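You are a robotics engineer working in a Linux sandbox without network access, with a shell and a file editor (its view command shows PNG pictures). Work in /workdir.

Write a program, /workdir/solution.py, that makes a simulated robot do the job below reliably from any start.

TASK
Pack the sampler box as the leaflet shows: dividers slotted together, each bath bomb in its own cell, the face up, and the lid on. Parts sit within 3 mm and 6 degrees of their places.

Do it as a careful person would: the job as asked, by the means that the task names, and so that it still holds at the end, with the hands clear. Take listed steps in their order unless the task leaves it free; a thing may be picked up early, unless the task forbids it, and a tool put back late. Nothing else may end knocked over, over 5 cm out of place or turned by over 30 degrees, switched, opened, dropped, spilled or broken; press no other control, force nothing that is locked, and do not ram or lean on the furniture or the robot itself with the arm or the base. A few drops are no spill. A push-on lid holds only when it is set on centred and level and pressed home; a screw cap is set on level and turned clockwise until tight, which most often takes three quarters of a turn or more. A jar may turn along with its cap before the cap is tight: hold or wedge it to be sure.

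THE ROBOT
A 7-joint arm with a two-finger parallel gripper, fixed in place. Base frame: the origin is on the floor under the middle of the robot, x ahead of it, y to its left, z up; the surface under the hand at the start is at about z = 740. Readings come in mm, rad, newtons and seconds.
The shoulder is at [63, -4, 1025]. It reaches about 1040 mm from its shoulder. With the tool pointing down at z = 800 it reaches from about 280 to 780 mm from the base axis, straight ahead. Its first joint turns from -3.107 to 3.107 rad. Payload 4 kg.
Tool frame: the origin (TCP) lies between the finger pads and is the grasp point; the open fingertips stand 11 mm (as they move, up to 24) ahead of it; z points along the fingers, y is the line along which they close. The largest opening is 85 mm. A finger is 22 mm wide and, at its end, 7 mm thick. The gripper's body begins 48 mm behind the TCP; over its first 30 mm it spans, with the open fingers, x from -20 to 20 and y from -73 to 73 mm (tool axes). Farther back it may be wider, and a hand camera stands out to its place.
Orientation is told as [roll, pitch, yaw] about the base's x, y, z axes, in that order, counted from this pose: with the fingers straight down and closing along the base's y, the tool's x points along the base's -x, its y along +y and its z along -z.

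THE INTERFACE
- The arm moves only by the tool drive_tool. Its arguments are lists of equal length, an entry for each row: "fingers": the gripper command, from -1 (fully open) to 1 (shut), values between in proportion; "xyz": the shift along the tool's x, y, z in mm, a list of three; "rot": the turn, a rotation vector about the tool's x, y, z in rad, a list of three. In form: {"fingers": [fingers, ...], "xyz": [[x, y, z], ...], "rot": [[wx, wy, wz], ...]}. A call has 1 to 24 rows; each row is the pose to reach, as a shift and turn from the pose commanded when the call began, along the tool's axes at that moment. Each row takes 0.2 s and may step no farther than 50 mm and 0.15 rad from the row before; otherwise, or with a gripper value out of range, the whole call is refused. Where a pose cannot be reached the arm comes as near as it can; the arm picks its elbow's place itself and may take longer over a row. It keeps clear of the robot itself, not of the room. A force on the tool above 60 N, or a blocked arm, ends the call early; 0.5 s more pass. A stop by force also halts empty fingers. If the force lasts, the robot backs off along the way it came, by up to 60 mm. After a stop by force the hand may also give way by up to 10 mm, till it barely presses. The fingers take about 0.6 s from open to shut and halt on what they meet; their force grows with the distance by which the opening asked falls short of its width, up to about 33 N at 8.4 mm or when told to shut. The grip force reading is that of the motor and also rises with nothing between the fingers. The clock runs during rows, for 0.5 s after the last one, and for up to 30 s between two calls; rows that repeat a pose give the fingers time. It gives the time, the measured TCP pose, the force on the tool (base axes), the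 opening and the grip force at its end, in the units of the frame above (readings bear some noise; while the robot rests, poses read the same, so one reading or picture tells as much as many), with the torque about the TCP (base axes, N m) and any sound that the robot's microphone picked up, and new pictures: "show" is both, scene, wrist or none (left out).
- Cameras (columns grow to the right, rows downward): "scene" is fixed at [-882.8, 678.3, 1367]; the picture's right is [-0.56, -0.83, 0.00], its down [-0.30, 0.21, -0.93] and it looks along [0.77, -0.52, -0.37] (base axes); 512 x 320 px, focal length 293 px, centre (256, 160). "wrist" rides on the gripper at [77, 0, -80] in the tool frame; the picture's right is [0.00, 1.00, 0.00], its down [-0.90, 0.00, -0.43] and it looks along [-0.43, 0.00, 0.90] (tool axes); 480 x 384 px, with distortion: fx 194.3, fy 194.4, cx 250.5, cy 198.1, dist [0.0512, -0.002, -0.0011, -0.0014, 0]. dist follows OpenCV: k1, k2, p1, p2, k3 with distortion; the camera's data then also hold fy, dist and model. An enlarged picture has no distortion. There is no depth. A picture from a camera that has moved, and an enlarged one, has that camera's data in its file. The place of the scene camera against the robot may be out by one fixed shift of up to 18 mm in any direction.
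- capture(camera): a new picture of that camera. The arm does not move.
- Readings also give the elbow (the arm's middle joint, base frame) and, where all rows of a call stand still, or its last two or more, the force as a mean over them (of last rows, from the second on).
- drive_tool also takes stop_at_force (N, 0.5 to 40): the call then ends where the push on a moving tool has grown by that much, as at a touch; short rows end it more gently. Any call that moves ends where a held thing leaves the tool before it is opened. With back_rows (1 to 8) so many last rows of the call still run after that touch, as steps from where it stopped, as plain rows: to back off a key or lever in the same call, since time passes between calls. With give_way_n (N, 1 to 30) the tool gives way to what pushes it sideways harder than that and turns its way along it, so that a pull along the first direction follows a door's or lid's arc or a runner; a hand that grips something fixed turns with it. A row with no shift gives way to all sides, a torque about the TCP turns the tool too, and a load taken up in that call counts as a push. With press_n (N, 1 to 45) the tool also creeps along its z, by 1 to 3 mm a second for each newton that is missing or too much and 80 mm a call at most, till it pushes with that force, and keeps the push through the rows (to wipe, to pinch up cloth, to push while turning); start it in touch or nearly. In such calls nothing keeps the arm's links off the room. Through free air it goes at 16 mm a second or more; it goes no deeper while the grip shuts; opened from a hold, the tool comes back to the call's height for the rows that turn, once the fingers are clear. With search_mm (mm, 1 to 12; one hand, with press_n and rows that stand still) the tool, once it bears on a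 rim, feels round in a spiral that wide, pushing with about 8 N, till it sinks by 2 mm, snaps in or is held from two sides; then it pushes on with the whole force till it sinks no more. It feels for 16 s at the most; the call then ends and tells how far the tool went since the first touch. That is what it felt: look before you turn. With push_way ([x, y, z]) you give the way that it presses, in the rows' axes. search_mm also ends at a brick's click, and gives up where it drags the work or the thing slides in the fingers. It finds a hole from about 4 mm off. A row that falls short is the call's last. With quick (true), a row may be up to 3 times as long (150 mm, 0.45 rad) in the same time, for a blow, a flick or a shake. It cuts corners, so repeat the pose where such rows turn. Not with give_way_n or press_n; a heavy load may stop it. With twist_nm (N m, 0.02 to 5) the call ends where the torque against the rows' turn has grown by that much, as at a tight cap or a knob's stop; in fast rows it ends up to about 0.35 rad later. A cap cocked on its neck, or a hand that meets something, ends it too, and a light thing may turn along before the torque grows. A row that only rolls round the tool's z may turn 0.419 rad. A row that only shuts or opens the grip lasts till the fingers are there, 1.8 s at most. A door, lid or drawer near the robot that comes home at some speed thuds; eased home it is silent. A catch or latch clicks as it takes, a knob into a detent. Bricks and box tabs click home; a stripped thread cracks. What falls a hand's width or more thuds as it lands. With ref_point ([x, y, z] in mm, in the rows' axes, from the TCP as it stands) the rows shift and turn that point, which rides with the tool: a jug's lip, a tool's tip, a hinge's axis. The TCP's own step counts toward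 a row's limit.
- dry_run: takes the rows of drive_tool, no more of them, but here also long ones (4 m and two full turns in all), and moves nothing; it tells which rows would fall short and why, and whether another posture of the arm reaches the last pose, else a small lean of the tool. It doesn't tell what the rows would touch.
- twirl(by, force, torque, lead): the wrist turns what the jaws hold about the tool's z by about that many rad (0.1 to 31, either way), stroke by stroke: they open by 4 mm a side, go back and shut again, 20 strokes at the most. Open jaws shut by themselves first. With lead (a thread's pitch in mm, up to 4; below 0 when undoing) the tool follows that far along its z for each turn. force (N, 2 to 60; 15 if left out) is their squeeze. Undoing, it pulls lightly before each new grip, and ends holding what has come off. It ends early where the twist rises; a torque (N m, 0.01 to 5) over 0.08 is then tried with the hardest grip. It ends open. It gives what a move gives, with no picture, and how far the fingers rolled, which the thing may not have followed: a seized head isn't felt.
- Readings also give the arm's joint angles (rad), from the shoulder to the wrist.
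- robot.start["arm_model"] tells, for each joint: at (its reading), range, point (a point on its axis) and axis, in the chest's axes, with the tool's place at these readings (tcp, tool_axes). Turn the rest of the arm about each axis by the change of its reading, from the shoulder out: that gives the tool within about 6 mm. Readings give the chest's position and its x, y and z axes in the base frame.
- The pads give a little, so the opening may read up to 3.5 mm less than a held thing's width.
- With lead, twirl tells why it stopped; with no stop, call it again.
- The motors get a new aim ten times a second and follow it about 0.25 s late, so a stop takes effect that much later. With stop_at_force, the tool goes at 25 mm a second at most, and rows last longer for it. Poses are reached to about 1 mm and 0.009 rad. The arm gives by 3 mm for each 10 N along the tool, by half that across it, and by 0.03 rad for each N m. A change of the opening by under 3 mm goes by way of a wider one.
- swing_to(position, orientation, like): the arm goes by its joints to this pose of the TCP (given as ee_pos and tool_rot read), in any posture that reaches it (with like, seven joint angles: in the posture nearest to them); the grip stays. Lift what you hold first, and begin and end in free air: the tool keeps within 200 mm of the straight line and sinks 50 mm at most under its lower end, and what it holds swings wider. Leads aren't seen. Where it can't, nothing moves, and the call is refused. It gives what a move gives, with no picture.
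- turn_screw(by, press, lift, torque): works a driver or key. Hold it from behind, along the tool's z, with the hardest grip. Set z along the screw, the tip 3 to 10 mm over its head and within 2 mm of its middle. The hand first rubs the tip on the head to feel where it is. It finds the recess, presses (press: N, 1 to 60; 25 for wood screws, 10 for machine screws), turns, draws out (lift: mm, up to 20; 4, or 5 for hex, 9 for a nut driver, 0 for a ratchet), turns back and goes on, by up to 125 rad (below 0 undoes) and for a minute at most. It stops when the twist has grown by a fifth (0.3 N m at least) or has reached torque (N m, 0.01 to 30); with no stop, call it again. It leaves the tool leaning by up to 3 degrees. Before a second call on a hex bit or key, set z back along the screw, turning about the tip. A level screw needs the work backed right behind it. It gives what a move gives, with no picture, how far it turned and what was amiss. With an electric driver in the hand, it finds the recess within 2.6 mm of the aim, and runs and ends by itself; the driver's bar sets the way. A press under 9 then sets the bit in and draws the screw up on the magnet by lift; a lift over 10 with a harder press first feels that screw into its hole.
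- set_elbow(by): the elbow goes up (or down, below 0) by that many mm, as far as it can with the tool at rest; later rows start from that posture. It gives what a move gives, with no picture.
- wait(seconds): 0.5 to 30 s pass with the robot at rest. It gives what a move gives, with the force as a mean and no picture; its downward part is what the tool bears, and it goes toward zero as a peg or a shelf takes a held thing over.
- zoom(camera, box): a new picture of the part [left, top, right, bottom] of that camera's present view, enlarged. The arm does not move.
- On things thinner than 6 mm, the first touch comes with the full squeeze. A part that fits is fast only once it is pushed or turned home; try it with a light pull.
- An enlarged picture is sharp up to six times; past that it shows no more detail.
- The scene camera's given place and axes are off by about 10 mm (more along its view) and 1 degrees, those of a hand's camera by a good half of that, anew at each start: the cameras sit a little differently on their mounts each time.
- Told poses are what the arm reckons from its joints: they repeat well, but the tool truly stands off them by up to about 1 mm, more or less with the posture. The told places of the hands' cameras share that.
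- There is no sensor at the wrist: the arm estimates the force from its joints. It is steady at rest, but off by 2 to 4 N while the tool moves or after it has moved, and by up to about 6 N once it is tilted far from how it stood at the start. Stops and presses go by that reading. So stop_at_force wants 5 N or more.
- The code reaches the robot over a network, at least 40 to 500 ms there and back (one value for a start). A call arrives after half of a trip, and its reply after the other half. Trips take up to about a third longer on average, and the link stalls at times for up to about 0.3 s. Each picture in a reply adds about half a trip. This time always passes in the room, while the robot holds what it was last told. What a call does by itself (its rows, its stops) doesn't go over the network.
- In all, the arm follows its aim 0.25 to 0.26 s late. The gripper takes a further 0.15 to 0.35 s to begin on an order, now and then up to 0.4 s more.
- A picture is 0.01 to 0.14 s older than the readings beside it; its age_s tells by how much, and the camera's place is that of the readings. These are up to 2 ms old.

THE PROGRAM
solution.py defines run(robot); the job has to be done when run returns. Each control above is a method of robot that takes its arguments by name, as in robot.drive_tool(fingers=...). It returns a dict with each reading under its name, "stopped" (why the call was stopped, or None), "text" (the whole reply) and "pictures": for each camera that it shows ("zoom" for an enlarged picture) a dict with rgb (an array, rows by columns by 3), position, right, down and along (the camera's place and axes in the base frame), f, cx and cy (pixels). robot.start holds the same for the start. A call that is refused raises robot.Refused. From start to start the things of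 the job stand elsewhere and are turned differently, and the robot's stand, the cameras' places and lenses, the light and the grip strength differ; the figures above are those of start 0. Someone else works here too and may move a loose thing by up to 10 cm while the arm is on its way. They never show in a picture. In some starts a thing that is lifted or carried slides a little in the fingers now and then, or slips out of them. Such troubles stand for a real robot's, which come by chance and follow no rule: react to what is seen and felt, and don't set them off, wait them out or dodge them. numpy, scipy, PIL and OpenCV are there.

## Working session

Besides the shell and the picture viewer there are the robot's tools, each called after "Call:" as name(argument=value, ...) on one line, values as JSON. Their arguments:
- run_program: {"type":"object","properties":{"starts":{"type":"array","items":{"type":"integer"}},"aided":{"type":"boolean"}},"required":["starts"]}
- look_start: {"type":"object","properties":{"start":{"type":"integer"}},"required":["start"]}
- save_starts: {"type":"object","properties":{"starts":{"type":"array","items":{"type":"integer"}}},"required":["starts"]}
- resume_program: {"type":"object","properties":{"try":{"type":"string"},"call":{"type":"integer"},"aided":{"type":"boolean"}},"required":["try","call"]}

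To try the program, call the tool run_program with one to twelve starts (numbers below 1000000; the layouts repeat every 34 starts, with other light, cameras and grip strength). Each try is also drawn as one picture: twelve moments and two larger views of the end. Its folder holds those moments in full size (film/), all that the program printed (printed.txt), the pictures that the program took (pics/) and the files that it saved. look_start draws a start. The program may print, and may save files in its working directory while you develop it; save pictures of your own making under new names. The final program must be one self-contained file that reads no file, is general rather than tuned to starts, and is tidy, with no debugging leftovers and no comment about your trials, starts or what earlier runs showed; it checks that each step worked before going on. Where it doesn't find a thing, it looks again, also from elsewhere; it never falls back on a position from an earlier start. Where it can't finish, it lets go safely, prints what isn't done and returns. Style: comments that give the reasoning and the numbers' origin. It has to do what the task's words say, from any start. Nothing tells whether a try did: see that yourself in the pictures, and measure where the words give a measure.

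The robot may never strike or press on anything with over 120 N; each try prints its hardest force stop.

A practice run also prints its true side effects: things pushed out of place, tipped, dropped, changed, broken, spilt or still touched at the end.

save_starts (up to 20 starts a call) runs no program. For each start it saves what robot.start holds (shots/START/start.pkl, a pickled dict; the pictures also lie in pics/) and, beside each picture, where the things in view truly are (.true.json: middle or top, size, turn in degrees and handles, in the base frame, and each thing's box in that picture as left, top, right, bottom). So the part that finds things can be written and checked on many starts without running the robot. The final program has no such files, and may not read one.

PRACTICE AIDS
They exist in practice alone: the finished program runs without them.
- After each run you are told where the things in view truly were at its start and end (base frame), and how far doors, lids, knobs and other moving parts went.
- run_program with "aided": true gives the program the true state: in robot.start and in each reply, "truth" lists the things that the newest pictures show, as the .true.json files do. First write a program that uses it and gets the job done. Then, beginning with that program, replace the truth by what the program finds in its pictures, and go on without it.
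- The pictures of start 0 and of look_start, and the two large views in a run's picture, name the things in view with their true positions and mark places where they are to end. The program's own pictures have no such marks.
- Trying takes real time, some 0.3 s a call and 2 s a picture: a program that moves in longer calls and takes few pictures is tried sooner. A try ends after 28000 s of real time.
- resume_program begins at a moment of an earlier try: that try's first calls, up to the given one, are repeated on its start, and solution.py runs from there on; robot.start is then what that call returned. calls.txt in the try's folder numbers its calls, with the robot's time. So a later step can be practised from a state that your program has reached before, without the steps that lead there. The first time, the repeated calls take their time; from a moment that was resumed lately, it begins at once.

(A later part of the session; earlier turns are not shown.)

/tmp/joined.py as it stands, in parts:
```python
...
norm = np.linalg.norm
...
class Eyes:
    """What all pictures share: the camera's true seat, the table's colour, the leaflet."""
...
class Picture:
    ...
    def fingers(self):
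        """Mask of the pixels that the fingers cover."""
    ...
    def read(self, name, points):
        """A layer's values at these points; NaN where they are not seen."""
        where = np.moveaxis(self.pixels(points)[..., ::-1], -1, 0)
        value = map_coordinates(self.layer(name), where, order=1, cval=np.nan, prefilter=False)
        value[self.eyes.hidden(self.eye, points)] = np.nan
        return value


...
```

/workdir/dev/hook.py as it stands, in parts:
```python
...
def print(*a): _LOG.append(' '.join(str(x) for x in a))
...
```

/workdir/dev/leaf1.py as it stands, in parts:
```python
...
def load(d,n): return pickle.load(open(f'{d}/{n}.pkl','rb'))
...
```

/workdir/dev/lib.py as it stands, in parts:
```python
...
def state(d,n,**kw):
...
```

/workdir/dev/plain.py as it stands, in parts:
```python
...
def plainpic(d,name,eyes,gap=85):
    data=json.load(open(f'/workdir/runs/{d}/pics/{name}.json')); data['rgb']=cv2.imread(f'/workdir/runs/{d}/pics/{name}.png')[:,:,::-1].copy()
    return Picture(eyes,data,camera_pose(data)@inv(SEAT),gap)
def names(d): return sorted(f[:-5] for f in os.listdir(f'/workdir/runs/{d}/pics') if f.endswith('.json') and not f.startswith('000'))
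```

```bash
cd /workdir; cat src/c_arm.py; cat /tmp/t9.py; cat dev/plain.py; cat dev/lib.py
```

```text
# ---------------------------------------------------------------- the arm

def told_pose(reply):
    pose = frame(reply['ee_pos'])
    pose[:3, :3] = Rotation.from_euler('xyz', reply['tool_rot']).as_matrix() * [-1, 1, -1]
    return pose


class Arm:
    """Straight moves, the grip and the wrist camera; and which poses the arm can take."""

    def __init__(self, robot, eyes):
        self.robot, self.eyes = robot, eyes
        self.reply = start = robot.start
        self.asked = 85.0      # the opening last asked for
        self.carrying = False  # whether something should be in the fingers
        self.lens = start['pictures']['wrist']
        self.seat = inv(self.pose) @ camera_pose(self.lens)
        chest = frame(start['chest position'])
        chest[:3, :3] = np.transpose(start['chest axes'])
        model = start['arm_model']
        joints = apply(chest, np.array(model['point'] + [model['tcp']]))
        self.shoulder = np.r_[joints[0, :2], joints[1, 2]]
        self.upper, self.fore, self.hand = norm(np.diff(joints[[1, 3, 5, 7]], axis=0), axis=1)

    @property
    def pose(self):
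        return told_pose(self.reply)

    @property
    def gap(self):
        return self.reply['finger_gap']

    @property
    def slipped(self):
        return 'left the tool' in (self.reply.get('stopped') or '')

    @property
    def holding(self):
        """Whether something keeps the fingers from closing as asked."""
        return self.gap > self.asked + 1.5 and not self.slipped

    @property
    def wound_up(self):
        """Whether joints 1 and 3 have turned far against each other, or the wrist has flipped."""
        return abs(self.reply['joint angles'][2]) > 1.0 or self.reply['joint angles'][5] < 0

    def azimuth(self, place):
        return np.arctan2(place[..., 1] - self.shoulder[1], place[..., 0] - self.shoulder[0])

    def posture(self, poses):
        """With the elbow up: the margin to the arm's limits (mm or so), and the forearm's spheres."""
        along = poses[:, :3, 2]
        wrist = poses[:, :3, 3] - self.hand * along
        span = norm(wrist - self.shoulder, axis=1, keepdims=True)
        way = (wrist - self.shoulder) / span
        foot = (self.upper ** 2 - self.fore ** 2 + span ** 2) / (2 * span)
        rise = np.sqrt(np.maximum(self.upper ** 2 - foot ** 2, 0))
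        elbow = self.shoulder + foot * way + rise * unit(UP - way * way[:, 2:])
        forearm = unit(wrist - elbow)
        bend = np.arccos(np.clip((forearm * along).sum(1), -1, 1))
        hinge = np.cross(forearm, along)
        twist = np.arctan2((hinge * poses[:, :3, 0]).sum(1), -(hinge * poses[:, :3, 1]).sum(1))
        heading = wrap(yaw_of(poses) - self.azimuth(poses[:, :3, 3]))
        twist = heading + wrap(twist - heading)  # counted the way round that line() takes
        ahead = ((elbow - self.shoulder) * unit(way * [1, 1, 0])).sum(1)
        # Keep off the stretched and the folded elbow, the plumb upper arm, the straight wrist and the
        # last two joints' stops (2.04 and 3.05 rad); the factors make the angles comparable with mm.
        margin = np.min([self.upper + self.fore - 7 - span[:, 0], span[:, 0] - 290, ahead - 40,
                         200 * (bend - 0.25), 200 * (1.9 - bend), 40 * (2.9 - abs(twist))], 0)
        return margin, wrist[:, None] + np.array([0, 0.3, 0.6, 1])[:, None] * (elbow - wrist)[:, None]

    def line(self, a, b, step, turn):
        """Poses from a (left out) to b.  The heading never passes the last joint's stop."""
        rows = []
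        for pose in (a, b):
            angles = Rotation.from_matrix(pose[:3, :3] * [1, -1, -1]).as_euler('ZYX') * [1, -1, 1]
            ahead = self.azimuth(pose[:3, 3])
            angles[0] = ahead + wrap(angles[0] - ahead)
            rows.append(np.r_[pose[:3, 3], angles])
        change = rows[1] - rows[0]
        count = int(max(norm(change[:3]) / step, abs(change[3:]).sum() / turn)) + 1
        return hand_poses(np.linspace(rows[0], rows[1], count + 1)[1:])

    def drive(self, steps, **options):
        """One call of drive_tool; the steps are poses in the tool's present frame."""
        self.reply = self.robot.drive_tool(
            fingers=[1 - self.asked / 42.5] * len(steps), xyz=steps[:, :3, 3].tolist(),
            rot=Rotation.from_matrix(steps[:, :3, :3]).as_rotvec().tolist(), **options)

    def move(self, *goals, step=40.0, touch=None):
        """Goes straight from goal to goal.  With touch (N), tells whether it met something."""
        corners = [self.pose, *goals]
        path = np.vstack([self.line(a, b, step, 0.13) for a, b in zip(corners, corners[1:])])
        path = np.vstack([path, path[-1:]])  # one row more, for the arm to settle
        for first in range(0, len(path), 24):
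            part = path[first:first + 24]
            # Counting from the measured pose takes out the arm's standing error as well.
            self.drive(inv(self.pose) @ part, **({'stop_at_force': touch} if touch else {}))
            if self.carrying and not self.holding:
                self.carrying = False
                raise Mishap('it slipped out of the fingers')
            if self.slipped:  # the robot tells late of a loss that the opening has shown already
                return self.move(*goals, step=step, touch=touch)
            if touch and (self.reply['stopped'] or self.short_of(part[-1])):
                return True
            if self.reply['stopped']:
                raise Bump('the hand was stopped: ' + self.reply['stopped'])
            rest = self.line(self.pose, part[-1], 3, 0.02)
            if self.short_of(part[-1]) and len(rest) < 12 and norm(self.reply['force']) < 10:
                # Rows count from the commanded pose, which a touch leaves beyond the measured one.
                self.drive(inv(self.pose) @ rest)
            if self.short_of(part[-1]):
                raise Short('the arm fell short of a pose')
        return False

    def short_of(self, goal):
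        distance, angle = apart(self.pose, goal)
        return distance > 6 or angle > 0.05

    def drag(self, goal):
        """A short move in touch with something.  The joints' friction swallows up to 2 mm: that is asked for anew."""
        for _ in range(3):
            path = self.line(self.pose, goal, 1.5, 0.05)
            self.drive(inv(self.pose) @ np.vstack([path, path[-1:], path[-1:]]))
            goal = shifted(goal, (self.pose[2, 3] - goal[2, 3]) * UP)  # without pressing ever harder
            distance, angle = apart(self.pose, goal)
            if self.reply['stopped'] or distance < 0.7 and angle < 0.015:
                break

    def step(self, *shifts):
        """Short shifts in the base's axes, counted from the commanded pose, which a push leaves unchanged."""
        self.drive(inv(self.pose) @ np.array([shifted(self.pose, shift) for shift in (*shifts, shifts[-1])]))

    def grip(self, opening):
        self.asked, self.carrying = float(np.clip(opening, 0, 85)), False
        self.drive(np.tile(np.eye(4), (4, 1, 1)))

    def swing(self, goal):
        """Goes by the joints into the plain elbow-up posture; for high, free air only."""
        angles = Rotation.from_matrix(goal[:3, :3] * [-1, 1, -1]).as_euler('xyz')
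        like = [float(self.azimuth(goal[:3, 3])), 0.2, 0, 1.4, 0, 1.1, 0]
        self.reply = self.robot.swing_to(position=goal[:3, 3].tolist(), orientation=angles.tolist(), like=like)

    def raise_elbow(self):
        """The elbow drifts sideways over many moves; posture() counts on its being up."""
        if abs(self.reply['joint angles'][2]) > 0.4:
            self.reply = self.robot.set_elbow(by=200)

    def look(self, points=None):
        """A wrist picture: the whole view, or enlarged to the part that holds the points."""
        if points is None:
            data = self.robot.capture(camera='wrist')['pictures']['wrist']
        else:
            pixels = to_pixels(self.lens, apply(inv(self.pose @ self.seat @ self.eyes.mount), points))
            size = np.array(self.lens['rgb'].shape[1::-1])
            half = size / 2 * np.clip(((np.ptp(pixels, axis=0) + 8) / size).max(), 0.2, 0.95)
            middle = np.clip((pixels.min(0) + pixels.max(0)) / 2, half, size - half)
            box = np.r_[middle - half, middle + half].round().astype(int).tolist()
            data = self.robot.zoom(camera='wrist', box=box)['pictures']['zoom']
        return Picture(self.eyes, data, self.pose, self.gap)


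# ---------------------------------------------------------------- planning

FOREARM = 55.0  # radius of the forearm and wrist, with some to spare
TRAVEL = 62.0   # lowest point of hand and load on the way: clear of the rim (46) and the bow (47)


class Space:
    """The room that the hand, at one opening and with its load, has among the things."""

    def __init__(self, arm, table, things, gap, load=None):
        self.arm, self.table = arm, table
        self.solids = [solid for thing in things for solid in thing.solids()]
        self.balls = hand_balls(gap)
        if load:
            balls = load.kind.balls
            self.balls = np.vstack([self.balls, np.c_[apply(load.pose, balls[:, :3]), balls[:, 3]]])

    def centres(self, poses):
        return self.balls[:, :3] @ poses[:, :3, :3].transpose(0, 2, 1) + poses[:, None, :3, 3]

    def gaps(self, poses):
        """For each pose: the margin to the arm's limits, then each sphere's distance from the nearest thing."""
        margin, forearm = self.arm.posture(poses)
        centres = np.concatenate([self.centres(poses), forearm], 1)
        nearest = centres[..., 2] - self.table
        for pose, half, rounding in self.solids:
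            out = abs((centres - pose[:3, 3]) @ pose[:3, :3]) - half
            inside = np.minimum(out.max(-1), 0)
            nearest = np.minimum(nearest, norm(np.maximum(out, 0), axis=-1) + inside - rounding)
        return np.c_[margin, nearest - np.r_[self.balls[:, 3], [FOREARM] * 4]]

    def cost(self, poses, shifts):
        """Grows as things come near the poses or their shifted copies; infinite at a touch."""
        gaps = np.min([self.gaps(shifted(poses, shift)) for shift in (0, *shifts)], 0)
        # The camera on the far side leaves the last joint the most freedom.
        twist = wrap(yaw_of(poses) - self.arm.azimuth(poses[:, :3, 3]))
        near = np.exp(-np.maximum(gaps, 0) / 5)
        return np.where(gaps.min(1) < -1, np.inf, 3 * near[:, 0] + 0.3 * near.sum(1) + 0.3 * twist ** 2)

    def raised(self, poses):
        lowest = (self.centres(poses)[..., 2] - self.balls[:, 3]).min(1)
        return shifted(poses, np.maximum(self.table + TRAVEL - lowest, 0)[:, None] * UP)

    def free(self, a, b):
        """Whether the line keeps 8 mm off everything, or as much as its ends do."""
        gaps = self.gaps(np.vstack([a[None], self.arm.line(a, b, 12, 0.08)]))
        wanted = np.minimum(np.r_[0, [8] * (gaps.shape[1] - 1)], min(gaps[0].min(), gaps[-1].min()) - 1)
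        return bool((gaps >= wanted).all())

    def route(self, a, b):
        """Corner poses that lead from a to b: up, across and down, or else by way of others."""
        high = self.raised(np.array([a, b]))
        if self.free(a, high[0]) and self.free(*high) and self.free(high[1], b):
            return [*high, b]
        random = np.random.default_rng(0)
        # Around the straight line, and around the way by a plain pose, where every joint is at ease.
        ahead = self.arm.azimuth(a[:3, 3] + b[:3, 3] - self.arm.shoulder)
        plain = hand_poses([*apply(upright(self.arm.shoulder, ahead), np.array([440, 0, -60])), ahead, 0.2, 0])[0]
        between = np.vstack([self.arm.line(p, q, 5, 0.02) for p, q in ((a, b), (a, plain), (plain, b))])
        vias = between[random.integers(len(between), size=360)]
        spread = random.uniform(0.2, 1, (len(vias), 1))
        vias = shifted(vias, spread * random.normal([0, 0, 50], [130, 130, 90], (len(vias), 3)))
        vias[:, :3, :3] = vias[:, :3, :3] @ Rotation.from_rotvec(
            spread * random.normal(0, 0.2, (len(vias), 3))).as_matrix()
        vias = self.raised(np.vstack([high, plain[None], vias]))
        vias = vias[self.gaps(vias).min(1) > 8]
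        first = [via for via in vias if self.free(a, via)]
        last = [via for via in vias if self.free(via, b)]

        def length(pair):
            return sum(np.dot(apart(p, q), [1, 200]) for p, q in zip((a, *pair), (*pair, b)))

        for pair in sorted(((p, q) for p in first for q in last), key=length)[:1500]:
            if self.free(*pair):
                return [*pair, b]
        raise Mishap('no free way was found for the hand')


def grips(its_kind, lean, hold=None):
    """Hand poses in a part's own frame, one for each heading."""
    poses = hand_poses(grid([0], [0], [0], its_kind.headings, lean[:1], lean[1:]))
    height, short = hold or its_kind.hold
    if not short:  # a leaning fingertip, 22 wide, dips its corner toward what is below
        height += 0.8 * 11 * abs(np.sin(lean[0]))
    return shifted(poses, height * UP - (short + tip_ahead(its_kind.width)) * poses[:, :3, 2])


def misfit(its_kind, turns):
    """The cost of a part's going in with these turns about its axis."""
    cost = np.where(abs(wrap(turns, its_kind.symmetry)) < 0.01, 0, its_kind.skew)
    # After half a turn the face still matches the box, but not the order of the leaflet's rows.
    return cost + 6 * (its_kind is FACE) * (abs(wrap(turns)) > 0.01)


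def into_cell(hands, cell, gap, rises, spare):
    """For each hand pose (box frame) and rise: the shift that fits the fingers into a cell, and their play.

    spare: how far the fingers may sink below a pose and still fit.
    """
    points = finger_edges(gap) @ hands[:, :3, :3].transpose(0, 2, 1) + hands[:, None, :3, 3]
    heights = points[:, None, :, 2] + rises[:, None] - spare
    room = np.empty((2, len(hands), len(rises), 2))
    for axis in (0, 1):
        for k, side in enumerate((-1, 1)):
            face, top = ((WALL, RIM) if cell[axis] == side
                         else ((side * cell[axis] + 0.5) * CELL - 1.5, FLOOR + DIVIDER))
            out = np.where(heights < top, side * points[:, None, :, axis], face - 20)
            room[k, :, :, axis] = face - out.max(2)
    play = room.sum(0)
    margin = np.minimum(play / 2, 0.6)
    shift = np.clip(0, margin - room[0], room[1] - margin)
    return np.dstack([shift, np.broadcast_to(rises, play.shape[:2])]), play.min(2)
exec(open('/workdir/dev/plain.py').read())
d='049_start90'; p=state('048_start68',60); p.eyes=Eyes(); p.box=None; p.packed=[]; p.loose=[]; p.leaflet=None
P=[plainpic(d,n,p.eyes) for n in names(d)[:5]]
p.eyes.neutral = np.median(np.vstack([q.chroma[(q.light > 0.85) & ~q.fingers()] for q in P]), 0)
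p.box=Thing(BOX,upright((520,307,740),rad(101)))
Q=p.find_furniture(P); p.find_parts(Q)
for t in p.loose: print(t.kind.name,t.place.round(),round(t.score,2),round(p.trouble(t)))
print([(round(s,2),q[:2,3].round().tolist()) for s,q in scan(Q,ROUND['blue'],np.r_[p.workspace()[0][:2],742],560,6)])
a=cv2.imread('/workdir/runs/051_start90/w.png'); b=cv2.imread('/workdir/runs/050_start90/w.png'); s=cv2.imread('/workdir/runs/050_start90/s.png')
sheet([draw(P[3],scale=1.3,mask=False),draw(P[2],scale=1.3,mask=False),cv2.resize(b,None,fx=1.3,fy=1.3),cv2.resize(s[80:320,0:300],None,fx=2.08,fy=2.08)],2)
# pictures of a plain (hookless) run
exec(open('/workdir/dev/lib.py').read())
import json
def plainpic(d,name,eyes,gap=85):
    data=json.load(open(f'/workdir/runs/{d}/pics/{name}.json')); data['rgb']=cv2.imread(f'/workdir/runs/{d}/pics/{name}.png')[:,:,::-1].copy()
    return Picture(eyes,data,camera_pose(data)@inv(SEAT),gap)
def names(d): return sorted(f[:-5] for f in os.listdir(f'/workdir/runs/{d}/pics') if f.endswith('.json') and not f.startswith('000'))
import sys,pickle,glob,os,time
src=''.join(open(f).read() for f in sorted(glob.glob('/workdir/src/[a-e]_*.py')))
exec(compile(src,'/tmp/joined.py','exec')); open('/tmp/joined.py','w').write(src)
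def told_hand(last):
    T=frame(last['ee_pos']); T[:3,:3]=Rotation.from_euler('xyz',last['tool_rot']).as_matrix()*[-1,1,-1]; return T
_s=pickle.load(open('/workdir/shots/5/start.pkl','rb')); SEAT=inv(told_hand(_s))@camera_pose(_s['pictures']['wrist'])
def oldpic(eyes,d,n,gap=85):
    v=pickle.load(open(f'/workdir/runs/{d}/{n}.pkl','rb')); p=Picture(eyes,v['pic'],camera_pose(v['pic'])@inv(SEAT),gap); p.truth=v['last'].get('truth',[]); return p
def draw(p,things=(),scale=2,mask=True,edges=True,pts=None):
    im=p.data['rgb'][:,:,::-1].copy()
    if mask: im[p.fingers()]=(im[p.fingers()]*.7+[60,0,0]).astype(np.uint8)
    im=cv2.resize(im,None,fx=scale,fy=scale,interpolation=cv2.INTER_CUBIC)
    def dot(P,c):
        for q in (p.pixels(P)+.5)*scale-.5: cv2.circle(im,tuple(int(round(v*16)) for v in q),16,c,-1,cv2.LINE_AA,4)
    for k,pose in things:
        for e in k.edges: dot(apply(pose,e[1]),(0,0,255))
        if k.hull is not None: dot(outline(p,apply(pose,k.hull))[0],(0,0,255))
        if k is LEAFLET:
            for T,h,r in k.solids: dot(apply(pose@T,grid([-1,-.5,0,.5,1],[-1,1],[-1,1])*h),(255,0,0))
    if pts is not None: dot(pts,(0,255,0))
    return im
def sheet(ims,cols,name='m'):
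    h=max(i.shape[0] for i in ims); w=max(i.shape[1] for i in ims)
    ims=[cv2.copyMakeBorder(i,0,h-i.shape[0],0,w-i.shape[1],0) for i in ims]
    while len(ims)%cols: ims.append(np.zeros_like(ims[0]))
    cv2.imwrite(f'/workdir/pics/{name}.png',np.vstack([np.hstack(ims[i:i+cols]) for i in range(0,len(ims),cols)]))
def show(pose): return '(%.1f %.1f %.1f | %.1f tilt %.1f)'%(*pose[:3,3],np.degrees(yaw_of(pose)),np.degrees(tilt_of(pose)))
def loadlog(d):
    L=pickle.load(open(f'/workdir/runs/{d}/log.pkl','rb'))
    for l in [l for l in L if l[0]!='start']:
        for p in (l[2].get('pictures') or {}).values(): p['rgb']=cv2.imdecode(p['rgb'],1)
    return L
def logpic(L,n,eyes):
    last=[l[2] for l in L[:n+1] if 'ee_pos' in l[2]][-1]; r=L[n][2]
    p=Picture(eyes,list(r['pictures'].values())[-1],told_pose(last),last['finger_gap']); p.truth=r.get('truth',[]); return p
import io
def state(d,n,**kw):
    class R: pass
    K=[BOX,EMPTY_BOX,LEAFLET,TEAL,GOLD,FACE,LID,*ROUND.values(),*sum(STEPS,[])]
    class U(pickle.Unpickler):
        def persistent_load(s,i): return None if i<0 else K[i]
        def find_class(s,m,n): return globals()[n] if n in ('Packer','Arm','Eyes','Thing','Picture') else super().find_class(m,n)
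    S=pickle.load(open(f'/workdir/runs/{d}/states.pkl','rb')); k=max(i for i in S if i<=n)
    return U(io.BytesIO(S[k])).load()
```

```bash
cd /workdir; cat src/a_shapes.py
```

```text
"""Packs the sampler box: teal dividers, gold dividers, three rows of bath bombs, lid.

Everything is found with the wrist camera: first roughly, in a survey from high up,
then closely, by fitting each part's known outline to a near picture.  The camera's
mount is calibrated on the box's dots.  Each part is measured again in the fingers
before it goes in, and in the box afterwards.  A bath bomb that lies off its dot is
nudged there, one that has rolled over is stood up, and a step that failed is done anew.

Units are mm, rad and N.  A pose is a 4x4 matrix in the base frame.
"""
from collections import Counter
from contextlib import suppress
from types import SimpleNamespace

import cv2
import numpy as np
from scipy.ndimage import gaussian_filter1d, map_coordinates
from scipy.optimize import least_squares
from scipy.spatial.transform import Rotation

rad = np.radians
inv = np.linalg.inv
norm = np.linalg.norm


class Mishap(Exception):
    """A step did not work out; the text says how."""


class Bump(Mishap):
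    """The hand met something where nothing was known to be."""


class Short(Mishap):
    """The arm did not get to a pose."""


class NoRoom(Mishap):
    """No pose of the hand is both within reach and clear of things."""


# ---------------------------------------------------------------- geometry

UP = np.array([0.0, 0.0, 1.0])


def wrap(angle, period=2 * np.pi):
    return (angle + period / 2) % period - period / 2


def unit(v):
    return v / norm(v, axis=-1, keepdims=True)


def frame(place=(0, 0, 0), turn=(0, 0, 0)):
    """Pose from a place and a rotation vector."""
    pose = np.eye(4)
    pose[:3, :3] = Rotation.from_rotvec(turn).as_matrix()
    pose[:3, 3] = place
    return pose


def upright(place, yaw=0.0):
    return frame(place, yaw * UP)


def yaw_of(pose):
    return np.arctan2(pose[..., 1, 0], pose[..., 0, 0])


def tilt_of(pose):
    return np.arccos(np.clip(pose[2, 2], -1, 1))


def apply(pose, points):
    return points @ pose[:3, :3].T + pose[:3, 3]


def shifted(poses, by):
    poses = poses.copy()
    poses[..., :3, 3] += by
    return poses


def apart(a, b):
    """Distance and angle between poses."""
    trace = (a[..., :3, :3] * b[..., :3, :3]).sum((-1, -2))
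    return (norm(a[..., :3, 3] - b[..., :3, 3], axis=-1),
            np.arccos(np.clip((trace - 1) / 2, -1, 1)))


def grid(*axes):
    """All combinations of the values, one to a row."""
    return np.stack(np.meshgrid(*axes, indexing='ij'), -1).reshape(-1, len(axes)).astype(float)


def ring(radius, z, count):
    angle = np.arange(count) * 2 * np.pi / count
    return np.c_[radius * np.cos(angle), radius * np.sin(angle), np.full(count, float(z))]


def fourfold(points):
    return np.vstack([apply(upright((0, 0, 0), k * np.pi / 2), points) for k in range(4)])


def hand_poses(rows):
    """Tool poses from rows of x, y, z, heading, pitch, roll.

    With all angles zero the fingers point down and the camera is on the +x side.
    The heading turns the camera's side about the vertical; a positive pitch swings
    the fingers toward that side, which lifts the camera.
    """
    rows = np.atleast_2d(rows)
    poses = np.tile(np.eye(4), (len(rows), 1, 1))
    turn = Rotation.from_euler('ZYX', rows[:, 3:] * [1, -1, 1])
    poses[:, :3, :3] = turn.as_matrix() * [1, -1, -1]
    poses[:, :3, 3] = rows[:, :3]
    return poses


# ---------------------------------------------------------------- the kit
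# Sizes were measured in close pictures.  A part's origin is the middle of its underside.

TABLE = 740.0           # from the robot's description; the calibration refines it
FLOOR, RIM = 4.0, 46.0  # the box's floor and rim above the table
CELL = 56.65            # from one dot on the box's floor to the next
WALL = 84.0             # from the box's middle to the inside of a wall
DIVIDER = 28.0          # a divider's height
LID_TOP, LID_SEAT = 20.5, 28.0  # lid's top face above its edge; that edge above the table

# The dots' colours by cell.  The box's x runs along the purple dots, as do its guides.
DOTS = {(-1, 1): 'pink', (0, 1): 'blue', (1, 1): 'green',
        (-1, 0): 'purple', (0, 0): 'gold', (1, 0): 'purple',
        (-1, -1): 'green', (0, -1): 'blue', (1, -1): 'pink'}

# Hue (degrees), usual and greatest strength of each colour in the plane of log(R/G) and
# log(B/G), counted from the table's own colour, so that light and colour cast drop out.
# The bath bombs are pastel: what is more vivid than they are is something else.
COLOURS = {'pink': (28, 0.22, 0.75), 'purple': (70, 0.25, 0.9), 'blue': (131, 0.3, 0.75),
           'green': (-148, 0.2, 0.75), 'teal': (176, 0.45, 9), 'gold': (-76, 0.45, 9)}


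def block(centre, half, rounding=0.0):
    """An obstacle: a cuboid, grown all round by the rounding."""
    return frame(centre), np.array(half, float), rounding


def square_edges(layer, across, along, z, way):
    """Edge samples on a square's four sides; the layer falls outward (1) or inward (-1)."""
    points = grid([across], along, [z])
    same = np.ones((len(points), 1))
    return layer, fourfold(points), fourfold(same * [way, 0, 0]), fourfold(same * [0, 1, 0])


def dot_edges(cell, colour):
    out = ring(1, 0, 12)
    return colour, 9.8 * out + [*np.multiply(cell, CELL), FLOOR], out, np.cross(UP, out)


def kind(name, **facts):
    """What is known of a kind of thing.

    marks     (colour, points, weight): where that colour shows (+) and where not (-)
    least     the score of those marks from which it counts as found
    rest      how high above the table it stands at first (pans: 4), and the doubt of that
    yaws      the turns to try when scanning for it
    hull      corners of its convex body, whose outline shows in its colour
    edges     further edges: (layer, points, way in which the layer falls, tangents)
    solids    its body as an obstacle;  balls: the same as spheres, when it is carried
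    symmetry  the turn about its axis after which it fits its place again
    skew      the cost of going in at any other turn
    headings  the hand's headings to choose from;  leans: its (pitch, roll)
    hold      the height on its axis that the fingers aim at, and how far short they stop
    width     the opening that is read when it is held; opening, squeeze, release: as asked
    play      how far it may move in the fingers, along and about the tool's axes
    lift      the height by which it is clear of what it stood in
    entry     the height above its place at which it is clear of the box
    drops     for a bath bomb, the heights above its place at which it may be let go
    dome      for a bath bomb, the sphere that its top is part of: height of the middle, radius
    spreads   the openings with which the fingertips may be set on that top to nudge it
    bite      how much deeper they go after the touch
    """
    return SimpleNamespace(**{'name': name, 'hull': None, 'edges': [], 'drops': None, 'skew': np.inf, **facts})


FIXED = 1e-3  # a doubt so small that a fit leaves that part of a pose alone


def every(step, span=360):
    return rad(np.arange(0, span, step))


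BOX = kind(
    'box', yaws=every(4, 180),
    # Half way up between a dot and a bath bomb lying on it: either will do.
    marks=[(colour, ring(4, 12, 3) + [*np.multiply(cell, CELL), 0], 1 / 9)
           for cell, colour in DOTS.items()],
    # The rim, 168 inside and 174 outside, is lit from above: brighter than all around it.
    edges=[square_edges('light', across, np.linspace(-76, 76, 20), RIM, way)
           for across, way in ((WALL, -1), (WALL + 3, 1))],
    solids=[block((x, y, RIM / 2), (1.5 if x else 87, 1.5 if y else 87, RIM / 2))
            for x, y in ((85.5, 0), (-85.5, 0), (0, 85.5), (0, -85.5))]
    # The pairs of posts that guide the teal dividers.
    + [block((x, y, 18), (3.5, 8, 18)) for x, y in grid([-80.5, 80.5], [-CELL / 2, CELL / 2])])
EMPTY_BOX = kind('box', edges=BOX.edges + [dot_edges(*dot) for dot in DOTS.items()])

# The leaflet is an A3 sheet that leans back by 28 degrees over a 420 x 193 base, on two
# ribs.  It is known by its three teal pictures of the lid.  Its solids are grown by
# 8 mm, as it is only seen from afar.
SHEET = frame((0, -96.5, 3), (rad(62), 0, 0))
SHEET_SIZE = (420.0, 297.0)
LID_PICTURES = np.array([[(-123.5, 84, 0), (-60, 70, 0), (-78, 12, 0), (-141.5, 26, 0)],
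                         [(67, 79, 0), (137, 79, 0), (137, 9, 0), (67, 9, 0)],
                         [(33, 159, 0), (80, 148.5, 0), (67.5, 105, 0), (20.5, 115.5, 0)]])


def on_sheet(scale):
    """The lid pictures' corners, drawn toward their middles or pushed away from them."""
    middles = LID_PICTURES.mean(1, keepdims=True)
    points = apply(SHEET, (middles + scale * (LID_PICTURES - middles)).reshape(-1, 3))
    points[:, 2] = np.round(points[:, 2] / 10) * 10  # few heights make for a quick scan
    return points


def sheet_edges(share):
    corners = apply(SHEET, LID_PICTURES)
    sides = (np.roll(corners, -1, 1) - corners).reshape(-1, 3)
    return ('teal', corners.reshape(-1, 3) + share * sides,
            np.cross(SHEET[:3, 2], unit(sides)), unit(sides))


LEAFLET = kind(
    'leaflet', yaws=every(3), marks=[('teal', on_sheet(0.55), 1), ('teal', on_sheet(1.4), -1)],
    edges=[sheet_edges(share) for share in (0.15, 0.3, 0.7, 0.85)],
    solids=[(SHEET @ frame((0, 148.5, 0)), np.array([210, 148.5, 1.5]), 8.0)]
    + [block((x, 0.165 * z, z), (2, 96.5 - 0.36 * (z - 22), 22), 8.0)
       for x in (-126, 126) for z in range(22, 264, 44)])


def divider(colour):
    """A card 166 x 3 x 28 with bevelled corners.

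    The fingers pinch it flat, so the hand can only lean in the card's own plane.
    """
    along = np.linspace(-70, 70, 13)
    return kind(
        colour + ' divider', colour=colour, least=0.18, rest=(FLOOR, 0.5), yaws=every(2, 180),
        marks=[(colour, grid(along, [0], [25]), 0.7),
               (colour, grid(along, [-16, 16], [25]), -1),
               (colour, grid([-80, -77, 77, 80], [0], [25]), 0.3),
               (colour, grid([-92, -89, -86, 86, 89, 92], [0], [25]), -0.4)],
        hull=np.vstack([grid([-x, x], [-1.5, 1.5], [z])
                        for x, z in ((81, 0), (83, 2), (83, 24), (80.5, DIVIDER))]),
        solids=[block((0, 0, 14), (83, 1.5, 14))],
        balls=grid(np.linspace(-76, 76, 9), [0], [7, 21], [7]),
        symmetry=np.pi, headings=every(180), leans=rad(grid(range(-15, 36, 5), [0])),
        hold=(14, 0), width=3, opening=18, squeeze=0, release=14,
        play=(3, 0.7, 1.5, 0.005, 0.01, 0.01), lift=36, entry=46)


def round_bomb(colour):
    """A ball of radius 19 on a small flat; a belt of radius 20 runs round its middle, 17 up.

    Belt and fingers together are too wide for a cell, so it is held by the fingertips
    3.5 above its middle (from 6 on it pops out), and let go just over the floor.
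    """
    return kind(
        colour + ' bath bomb', colour=colour, least=0.45, rest=(2, 3), yaws=[0.0],
        marks=[(colour, ring(13.5, 18, 12), 1), (colour, ring(30, 18, 16), -1)],
        hull=np.vstack([ring(19 * np.cos(a), 17 + 19 * np.sin(a), 36) for a in rad(np.arange(-60, 81, 10))]
                       + [ring(19.9, z, 36) for z in (15.5, 18.5)]),
        solids=[block((0, 0, 17), (0, 0, 0), 20)], balls=np.array([[0, 0, 19, 19.0]]),
        symmetry=rad(15), headings=every(15),
        leans=rad(np.vstack([grid(range(-15, 16, 5), range(-15, 16, 5)),
                             grid(range(22, 65, 6), [-15, 0, 15])])),
        hold=(17, 3.5), width=35.2, opening=48, squeeze=27, release=36,
        play=(3, 0.5, 0.3, FIXED, FIXED, FIXED), lift=15, entry=44,
        drops=np.arange(3, 15), dome=(17, 19), spreads=(15, 18, 21, 25, 28), bite=0.5)


TAPER = 0.85  # where it is held, a round bath bomb narrows by this much for each mm further up


def rolling(turn):
    """The motion that turns a round bath bomb about its middle by a rotation vector."""
    return frame(17 * UP, turn) @ frame(-17 * UP)


TEAL, GOLD = divider('teal'), divider('gold')
ROUND = {colour: round_bomb(colour) for colour in ('pink', 'blue', 'green', 'purple')}

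# The face: a straight band of radius 21 and height 10 under a dome that ends at 21.  Only the
# band gives a hold, and band and fingers are wider than a cell: it is let go over the dividers.
FACE = kind(
    'face bath bomb', colour='gold', least=0.4, rest=(2, 3), yaws=[0.0],
    marks=[('gold', ring(16, 12, 12), 1), ('gold', ring(30, 10, 16), -1)],
    hull=np.vstack([ring(r, z, 36) for r, z in
                    ((21, 0), (21, 10), (18, 14.5), (14, 18), (8, 20.3), (2, 21))]),
    solids=[block((0, 0, 5), (5, 5, 0), 16)], balls=np.array([[0, 0, 16, 16.0]]),
    symmetry=np.pi, skew=25, headings=every(15),
    leans=rad(np.vstack([grid(range(-18, 43, 6), [0])])),
    hold=(4.5, 0), width=41, opening=54, squeeze=31, release=47,
    play=(2, 0.5, 1.5, FIXED, FIXED, FIXED), lift=15, entry=20,
    drops=np.arange(20, 36), dome=(-4.5, 26), spreads=(25, 29), bite=2)
# Points on the two lenses of its glasses, which lie along its x.
LENSES = np.vstack([ring(r, 18, 4 * r) + [x, 3.8, 0] for r in (2, 4, 6) for x in (-9.3, 9.3)])
FACE_YAW = rad(59)  # of the glasses in the box, as the leaflet draws them

# The lid is 182 square, crossed by ribbons 18.4 wide, and is carried by its bow.
LID = kind(
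    'lid', colour='teal', least=0.5, rest=(FLOOR, 2), yaws=every(3, 90),
    marks=[('teal', fourfold(grid([20, 50, 82], [20, 50, 82], [LID_TOP])), 1),
           ('teal', fourfold(grid([104], [-60, 60], [LID_TOP])), -0.5),
           ('teal', fourfold(grid([35, 60, 85], [0], [LID_TOP])), -0.5)],
    hull=grid([-91, 91], [-91, 91], [0, LID_TOP]),
    edges=[square_edges('teal', 9.2, np.r_[-86:-31:6, 32:87:6], LID_TOP, -1)],
    solids=[block((0, 0, 11), (91, 91, 11)), block((0, 0, 25), (0, 0, 0), 20)],
    balls=grid(np.linspace(-82, 82, 6), np.linspace(-82, 82, 6), [11], [13]),
    symmetry=np.pi / 2, headings=every(45), leans=rad(grid(range(0, 37, 3), [0])),
    hold=(25, 0), width=42, opening=62, squeeze=0, release=58,
    play=(4, 4, 4, 0.04, 0.04, 0.04), lift=25, entry=26)


class Thing:
    """One thing on the table, in the hand or in the box."""

    def __init__(self, its_kind, pose, score=1.0):
        self.kind, self.pose, self.score = its_kind, pose, score
        self.roll = np.zeros(3)  # how a round bath bomb has rolled; its pose stays upright
        self.handy = False       # whether it was set down here to be taken anew

    @property
    def place(self):
        return self.pose[:3, 3]

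    @property
    def shape(self):
        """Its kind, with the hull turned as it has rolled."""
        return kind(**{**vars(self.kind), 'hull': apply(rolling(self.roll), self.kind.hull)})

    def bounds(self, margin):
        """Corners of a cuboid around it, with a margin at the sides."""
        x, y, z = self.kind.hull.max(0) if self.kind.hull is not None else (87, 87, RIM)
        return apply(self.pose, grid([-x - margin, x + margin], [-y - margin, y + margin], [0, z]))

    def solids(self):
        return [(self.pose @ pose, half, rounding) for pose, half, rounding in self.kind.solids]


# The leaflet's steps in their order: the parts of each, posed in the box.
STEPS = [
    [Thing(TEAL, upright((0, side * CELL / 2, FLOOR))) for side in (1, -1)],
    [Thing(GOLD, upright((side * CELL / 2, 0, FLOOR), np.pi / 2)) for side in (1, -1)],
    *[[Thing(ROUND[DOTS[x, y]], upright((x * CELL, y * CELL, FLOOR))) if x or y
       else Thing(FACE, upright((0, 0, FLOOR), FACE_YAW)) for x in (-1, 0, 1)] for y in (1, 0, -1)],
    [Thing(LID, upright((0, 0, LID_SEAT)))]]


# ---------------------------------------------------------------- the hand's shape

CAMERA = np.array([77.0, 0.0, -80.0])  # in the tool frame, from the robot's description


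def tip_ahead(gap):
    """How far the fingertips stand ahead of the TCP (found by touching the table)."""
    return np.interp(gap, [20, 42, 60, 85], [24, 22.3, 18.8, 11])


def finger_edges(gap):
    """Points (tool frame) on the fingers' outer edges.

    Measured by pushing a wall with them: each is a pad, 22 x 7, backed from 6 above its
    tip by a spine that is 13.4 wide and brings it to a thickness of 14.
    """
    def outer(half, thickness, first):
        edge = np.vstack([grid([-half, half], [0], np.arange(0, 30)),
                          grid(np.linspace(-half, half, 7), [0], [0])])
        return (edge + [0, gap / 2 + thickness, first - tip_ahead(gap)]) * [1, 1, -1]

    finger = np.vstack([outer(11, 7, 0), outer(6.7, 10.7, 5.8), outer(6.7, 13.9, 8)])
    return np.vstack([finger, finger * [1, -1, 1]])


def finger_balls(gap, side):
    """Spheres (x, y, z, radius; tool frame) for one finger: pad, spine and linkage."""
    y, tip = gap / 2, tip_ahead(gap)
    pad = grid([-7.5, 7.5], [y + 3.5], tip - np.array([3.5, 14, 25]), [3.5])
    spine = grid([0], [y + 7], tip - np.array([13, 24]), [7])
    links = [[0, y + 10, tip - 42, 14], [0, y + 20, tip - 57, 15],
             [0, 53, -65, 20], [0, 25, -68, 22]]
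    return np.vstack([pad, spine, links]) * [1, side, 1, 1]


def hand_balls(gap):
    """The whole hand: fingers, body, camera and cable plug, the last three with 3 mm to spare."""
    body = [[0, 48, -88, 21], [0, -48, -88, 21], [62, 25, -155, 27], [62, -25, -155, 27],
            [82, 0, -92, 31], [55, 0, -105, 23], [-50, 0, -118, 27]]
    return np.vstack([finger_balls(gap, 1), finger_balls(gap, -1), body,
                      grid([0], [0], range(-105, -320, -35), [49])])
```

```bash
cd /workdir; python3 /tmp/t9.py; ls runs/049_start90; cat runs/049_start90/printed.txt | head -30; ls runs | tail -30
```

```text
lid [754. 164. 744.] 0.93 213
face bath bomb [ 82. 506. 742.] 0.69 6
pink bath bomb [460. 116. 742.] 0.72 84
pink bath bomb [430. 542. 742.] 0.59 526
blue bath bomb [409. 911. 742.] 0.59 904
blue bath bomb [262. 923. 742.] 0.58 912
blue bath bomb [ 76. 605. 742.] 0.5 1373
blue bath bomb [295. 593. 742.] 0.48 1661
green bath bomb [307. 269. 742.] 0.82 135
green bath bomb [175. 479. 742.] 0.54 885
purple bath bomb [427. 671. 742.] 0.84 265
purple bath bomb [202. 620. 742.] 0.81 136
teal divider [622.  26. 744.] 0.44 63
teal divider [598.   5. 744.] 0.34 38
gold divider [667.  77. 744.] 0.59 112
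gold divider [643.  53. 744.] 0.52 85
[(0.59, [409.0, 911.0]), (0.58, [262.0, 923.0]), (0.5, [76.0, 605.0]), (0.48, [295.0, 593.0]), (0.47, [322.0, 863.0]), (0.44, [469.0, 929.0])]
calls.txt
film
film.png
pics
printed.txt
solution.py
blue bath bomb: the arm fell short of a pose
blue bath bomb: the hand was stopped: stopped in row 6: the force on the tool passed its limit at 60 N (the readings are from after the stop); the commanded pose is now the measured one
blue bath bomb: it does not lie as it was seen
purple bath bomb: it slipped out of the fingers
purple bath bomb: it slid in the fingers
The box is packed.
046_start47
046_start50
046_start52
047_start47
048_start67
048_start68
048_start69
048_start70
048_start71
048_start72
048_start73
048_start74
048_start75
048_start76
048_start77
048_start78
049_start79
049_start80
049_start81
049_start82
049_start83
049_start84
049_start85
049_start86
049_start87
049_start88
049_start89
049_start90
050_start90
051_start90
```

View /workdir/pics/m.png

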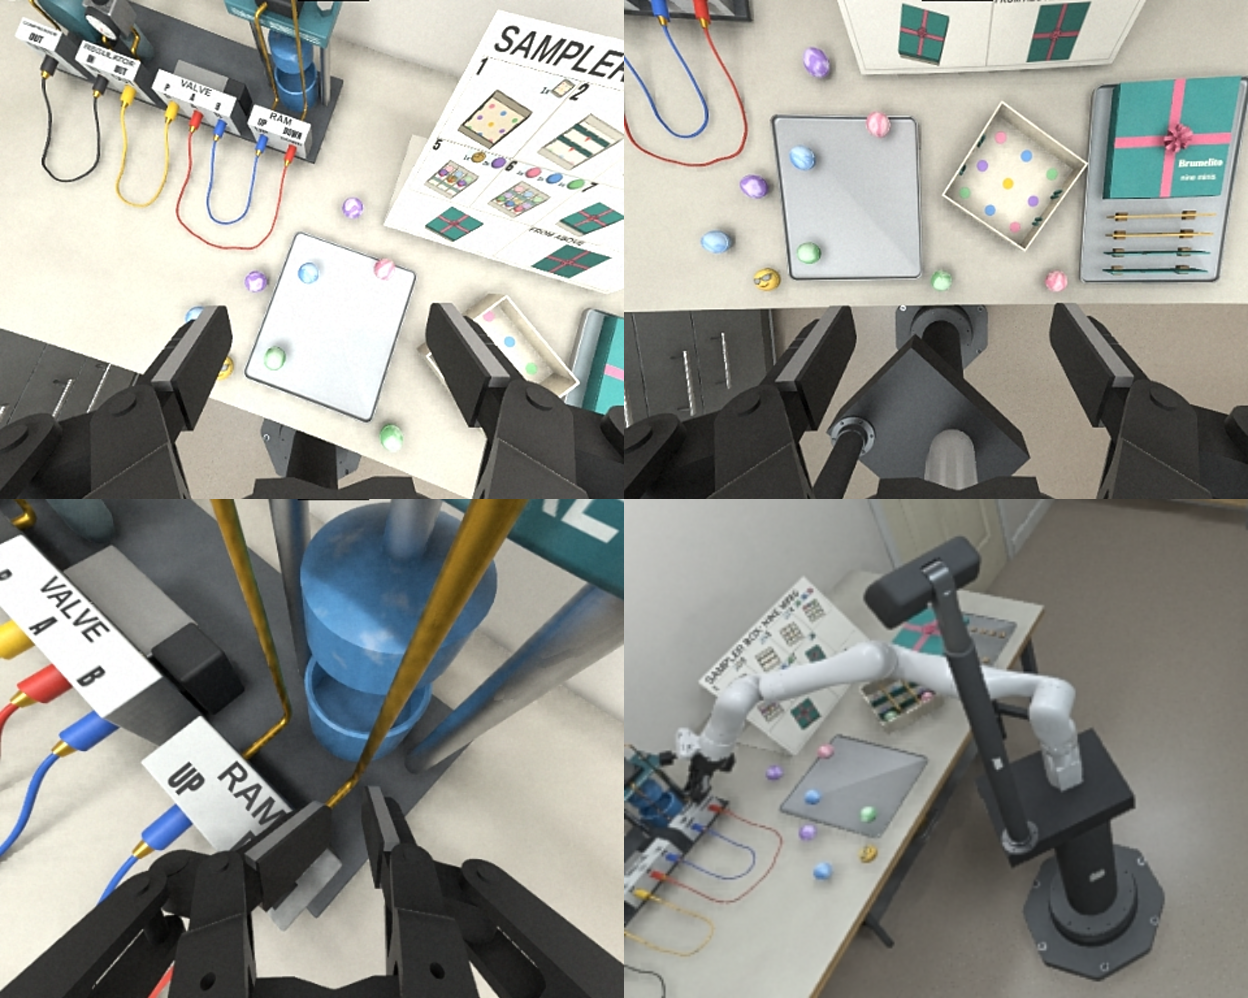

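```bash
cd /workdir; ls shots | tr '\n' ' '; echo; ls shots/5 shots/5/pics; python3 - <<'E'
import json,glob
t=json.load(open(glob.glob('/workdir/shots/22/pics/*scene*.true.json')[0]))
for x in (t if isinstance(t,list) else t.get('things',t)): print(str(x)[:230])
E
ls -d runs/0[34]* | tr '\n' ' '; ls runs/048_start67; nproc
```

```text
0 1 10 11 12 13 14 15 16 17 18 19 2 20 21 22 23 24 25 26 27 28 29 3 30 31 32 33 4 5 6 7 8 9 
shots/5:
pics
start.pkl

shots/5/pics:
000_scene.json
000_scene.png
000_scene.true.json
000_wrist.json
000_wrist.png
000_wrist.true.json
{'name': 'sampler box', 'centre': [520.0, 307.0, 763.0], 'size': [174.0, 174.0, 46.0], 'yaw': 101.0, 'tilt': 0, 'foot_top_z': [740.0, 786.0], 'box': [134, 157, 161, 175]}
{'name': 'card divider', 'centre': [592.0, 5.0, 758.0], 'size': [166.0, 3.0, 28.0], 'yaw': -45.0, 'tilt': 0, 'foot_top_z': [744.0, 772.0]}
{'name': 'card divider', 'centre': [662.0, 75.0, 758.0], 'size': [166.0, 3.0, 28.0], 'yaw': -45.0, 'tilt': 0, 'foot_top_z': [744.0, 772.0], 'box': [175, 153, 189, 162]}
{'name': 'mini bath bomb', 'centre': [457.0, 114.0, 758.0], 'size': [40.0, 40.0, 36.0], 'yaw': 30.0, 'tilt': 0, 'foot_top_z': [740.0, 776.0]}
{'name': 'mini bath bomb', 'centre': [80.0, 604.0, 758.0], 'size': [40.0, 40.0, 36.0], 'yaw': -16.0, 'tilt': 0, 'foot_top_z': [740.0, 776.0], 'box': [80, 198, 88, 205]}
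{'name': 'mini bath bomb', 'centre': [177.0, 478.0, 762.0], 'size': [40.0, 40.0, 36.0], 'yaw': -72.0, 'tilt': 0, 'foot_top_z': [744.0, 780.0], 'box': [110, 187, 118, 193]}
{'name': 'mini bath bomb', 'centre': [426.0, 667.0, 758.0], 'size': [40.0, 40.0, 36.0], 'yaw': -53.0, 'tilt': 0, 'foot_top_z': [740.0, 776.0], 'box': [84, 175, 92, 181]}
{'name': 'mini face bath bomb', 'centre': [79.0, 504.0, 751.0], 'size': [42.0, 42.0, 21.0], 'yaw': -144.0, 'tilt': 0, 'foot_top_z': [740.0, 761.0], 'box': [101, 198, 110, 204]}
{'name': 'mini bath bomb', 'centre': [201.0, 619.0, 758.0], 'size': [40.0, 40.0, 36.0], 'yaw': 115.0, 'tilt': 0, 'foot_top_z': [740.0, 776.0], 'box': [83, 189, 91, 196]}
{'name': 'mini bath bomb', 'centre': [306.0, 270.0, 758.0], 'size': [40.0, 40.0, 36.0], 'yaw': 174.0, 'tilt': 0, 'foot_top_z': [740.0, 776.0], 'box': [150, 175, 157, 181]}
{'name': 'mini bath bomb', 'centre': [297.0, 590.0, 762.0], 'size': [40.0, 40.0, 36.0], 'yaw': 2.0, 'tilt': 0, 'foot_top_z': [744.0, 780.0], 'box': [93, 181, 100, 187]}
{'name': 'mini bath bomb', 'centre': [428.0, 535.0, 762.0], 'size': [40.0, 40.0, 36.0], 'yaw': 14.0, 'tilt': 1, 'foot_top_z': [744.0, 781.0], 'box': [107, 172, 114, 178]}
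{'name': 'sampler lid', 'centre': [749.0, 162.0, 765.0], 'size': [182.0, 182.0, 43.0], 'yaw': -45.0, 'tilt': 0, 'foot_top_z': [744.0, 787.0], 'box': [153, 149, 188, 161]}
{'name': 'bath bomb pan', 'centre': [296.0, 487.0, 745.0], 'size': [250.0, 290.0, 11.0], 'yaw': -45.0, 'tilt': 0, 'foot_top_z': [740.0, 751.0], 'box': [82, 173, 148, 198]}
runs/030_start0 runs/031_start4 runs/032_start0 runs/033_start4 runs/034_start0 runs/035_start10 runs/035_start11 runs/035_start12 runs/035_start13 runs/035_start14 runs/035_start15 runs/035_start4 runs/035_start9 runs/036_start16 runs/036_start17 runs/036_start18 runs/036_start19 runs/036_start20 runs/036_start21 runs/036_start22 runs/036_start23 runs/036_start25 runs/036_start26 runs/036_start27 runs/036_start28 runs/037_start17 runs/037_start19 runs/037_start23 runs/037_start27 runs/037_start29 runs/037_start30 runs/037_start31 runs/037_start32 runs/037_start33 runs/038_start34 runs/038_start35 runs/038_start36 runs/038_start37 runs/038_start39 runs/038_start40 runs/038_start41 runs/038_start42 runs/038_start51 runs/038_start54 runs/038_start58 runs/038_start66 runs/039_start12 runs/039_start2 runs/039_start22 runs/039_start28 runs/039_start7 runs/040_start2 runs/041_start12 runs/042_start22 runs/043_start38 runs/043_start43 runs/043_start44 runs/043_start45 runs/043_start46 runs/043_start47 runs/043_start48 runs/043_start49 runs/043_start50 runs/043_start52 runs/043_start53 runs/043_start55 runs/044_start38 runs/044_start43 runs/044_start45 runs/044_start47 runs/044_start50 runs/044_start52 runs/045_start38 runs/045_start43 runs/045_start45 runs/045_start47 runs/045_start50 runs/045_start52 runs/046_start38 runs/046_start43 runs/046_start45 runs/046_start47 runs/046_start50 runs/046_start52 runs/047_start47 runs/048_start67 runs/048_start68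 runs/048_start69 runs/048_start70 runs/048_start71 runs/048_start72 runs/048_start73 runs/048_start74 runs/048_start75 runs/048_start76 runs/048_start77 runs/048_start78 runs/049_start79 runs/049_start80 runs/049_start81 runs/049_start82 runs/049_start83 runs/049_start84 runs/049_start85 runs/049_start86 runs/049_start87 runs/049_start88 runs/049_start89 runs/049_start90 calls.txt
film
film.png
log.pkl
log.txt
pics
printed.txt
solution.py
states.pkl
2
```

```bash
cd /workdir; cat > dev/sv.py <<'E'
# survey statistics over stored runs
exec(open('/workdir/dev/plain.py').read())
import re
def truth(n):
    out={}
    for f in glob.glob(f'/workdir/shots/{n%34}/pics/*.true.json'):
        t=json.load(open(f)); t=t if isinstance(t,list) else t['things']
        for x in t: out[(x['name'],tuple(x['centre']))]=x
    return list(out.values())
def surveys():
    D={}
    for d in sorted(os.listdir('/workdir/runs')):
        m=re.match(r'(\d+)_start(\d+)$',d)
        if m and 35<=int(m[1])<=49 and len(names(d))>5: D[int(m[2])]=d
    return D
def load(d):
    p=state('048_start68',60); p.eyes=Eyes(); p.box=None; p.packed=[]; p.loose=[]; p.leaflet=None; p.table=740.
    P=[plainpic(d,n,p.eyes) for n in names(d)[:5]]
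    p.eyes.neutral = np.median(np.vstack([q.chroma[(q.light > 0.85) & ~q.fingers()] for q in P]), 0)
    return p,P
E
python3 - <<'E'
exec(open('/workdir/dev/sv.py').read())
D=surveys(); print(len(D), D)
for n in range(34):
    T=truth(n)
    r=[(x['name'][:12],x['centre'][:2],x['size'],x['yaw']) for x in T if not any(k in x['name'] for k in ('bath bomb','divider','sampler'))]
    b=[round(norm(np.array(x['centre'][:2])-[63,-4])) for x in T if 'mini' in x['name']]
    print(n,len(b),max(b),r[:4] if n<3 else len(r))
print(names(D[90])[:8], names(D[12])[:8])
E
```

```text
75 {10: '035_start10', 11: '035_start11', 12: '039_start12', 13: '035_start13', 14: '035_start14', 15: '035_start15', 4: '035_start4', 9: '035_start9', 16: '036_start16', 17: '037_start17', 18: '036_start18', 19: '037_start19', 20: '036_start20', 21: '036_start21', 22: '039_start22', 23: '037_start23', 25: '036_start25', 26: '036_start26', 27: '037_start27', 28: '039_start28', 29: '037_start29', 30: '037_start30', 31: '037_start31', 32: '037_start32', 33: '037_start33', 34: '038_start34', 35: '038_start35', 36: '038_start36', 37: '038_start37', 39: '038_start39', 40: '038_start40', 41: '038_start41', 42: '038_start42', 51: '038_start51', 54: '038_start54', 58: '038_start58', 66: '038_start66', 2: '039_start2', 7: '039_start7', 38: '046_start38', 43: '046_start43', 44: '043_start44', 45: '046_start45', 46: '043_start46', 47: '047_start47', 48: '043_start48', 49: '043_start49', 50: '046_start50', 52: '046_start52', 53: '043_start53', 55: '043_start55', 67: '048_start67', 68: '048_start68', 69: '048_start69', 70: '048_start70', 71: '048_start71', 72: '048_start72', 73: '048_start73', 74: '048_start74', 75: '048_start75', 76: '048_start76', 77: '048_start77', 78: '048_start78', 79: '049_start79', 80: '049_start80',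 81: '049_start81', 82: '049_start82', 83: '049_start83', 84: '049_start84', 85: '049_start85', 86: '049_start86', 87: '049_start87', 88: '049_start88', 89: '049_start89', 90: '049_start90'}
0 9 732 []
1 9 741 []
2 7 769 []
3 9 657 0
4 9 858 0
5 9 763 0
6 8 685 0
7 9 739 0
8 9 830 0
9 6 762 0
10 9 820 0
11 9 864 0
12 9 847 0
13 9 745 0
14 9 817 0
15 9 760 0
16 9 782 0
17 9 934 0
18 9 624 0
19 8 650 0Traceback (most recent call last):
  File "<stdin>", line 5, in <module>
KeyError: 'size'
```

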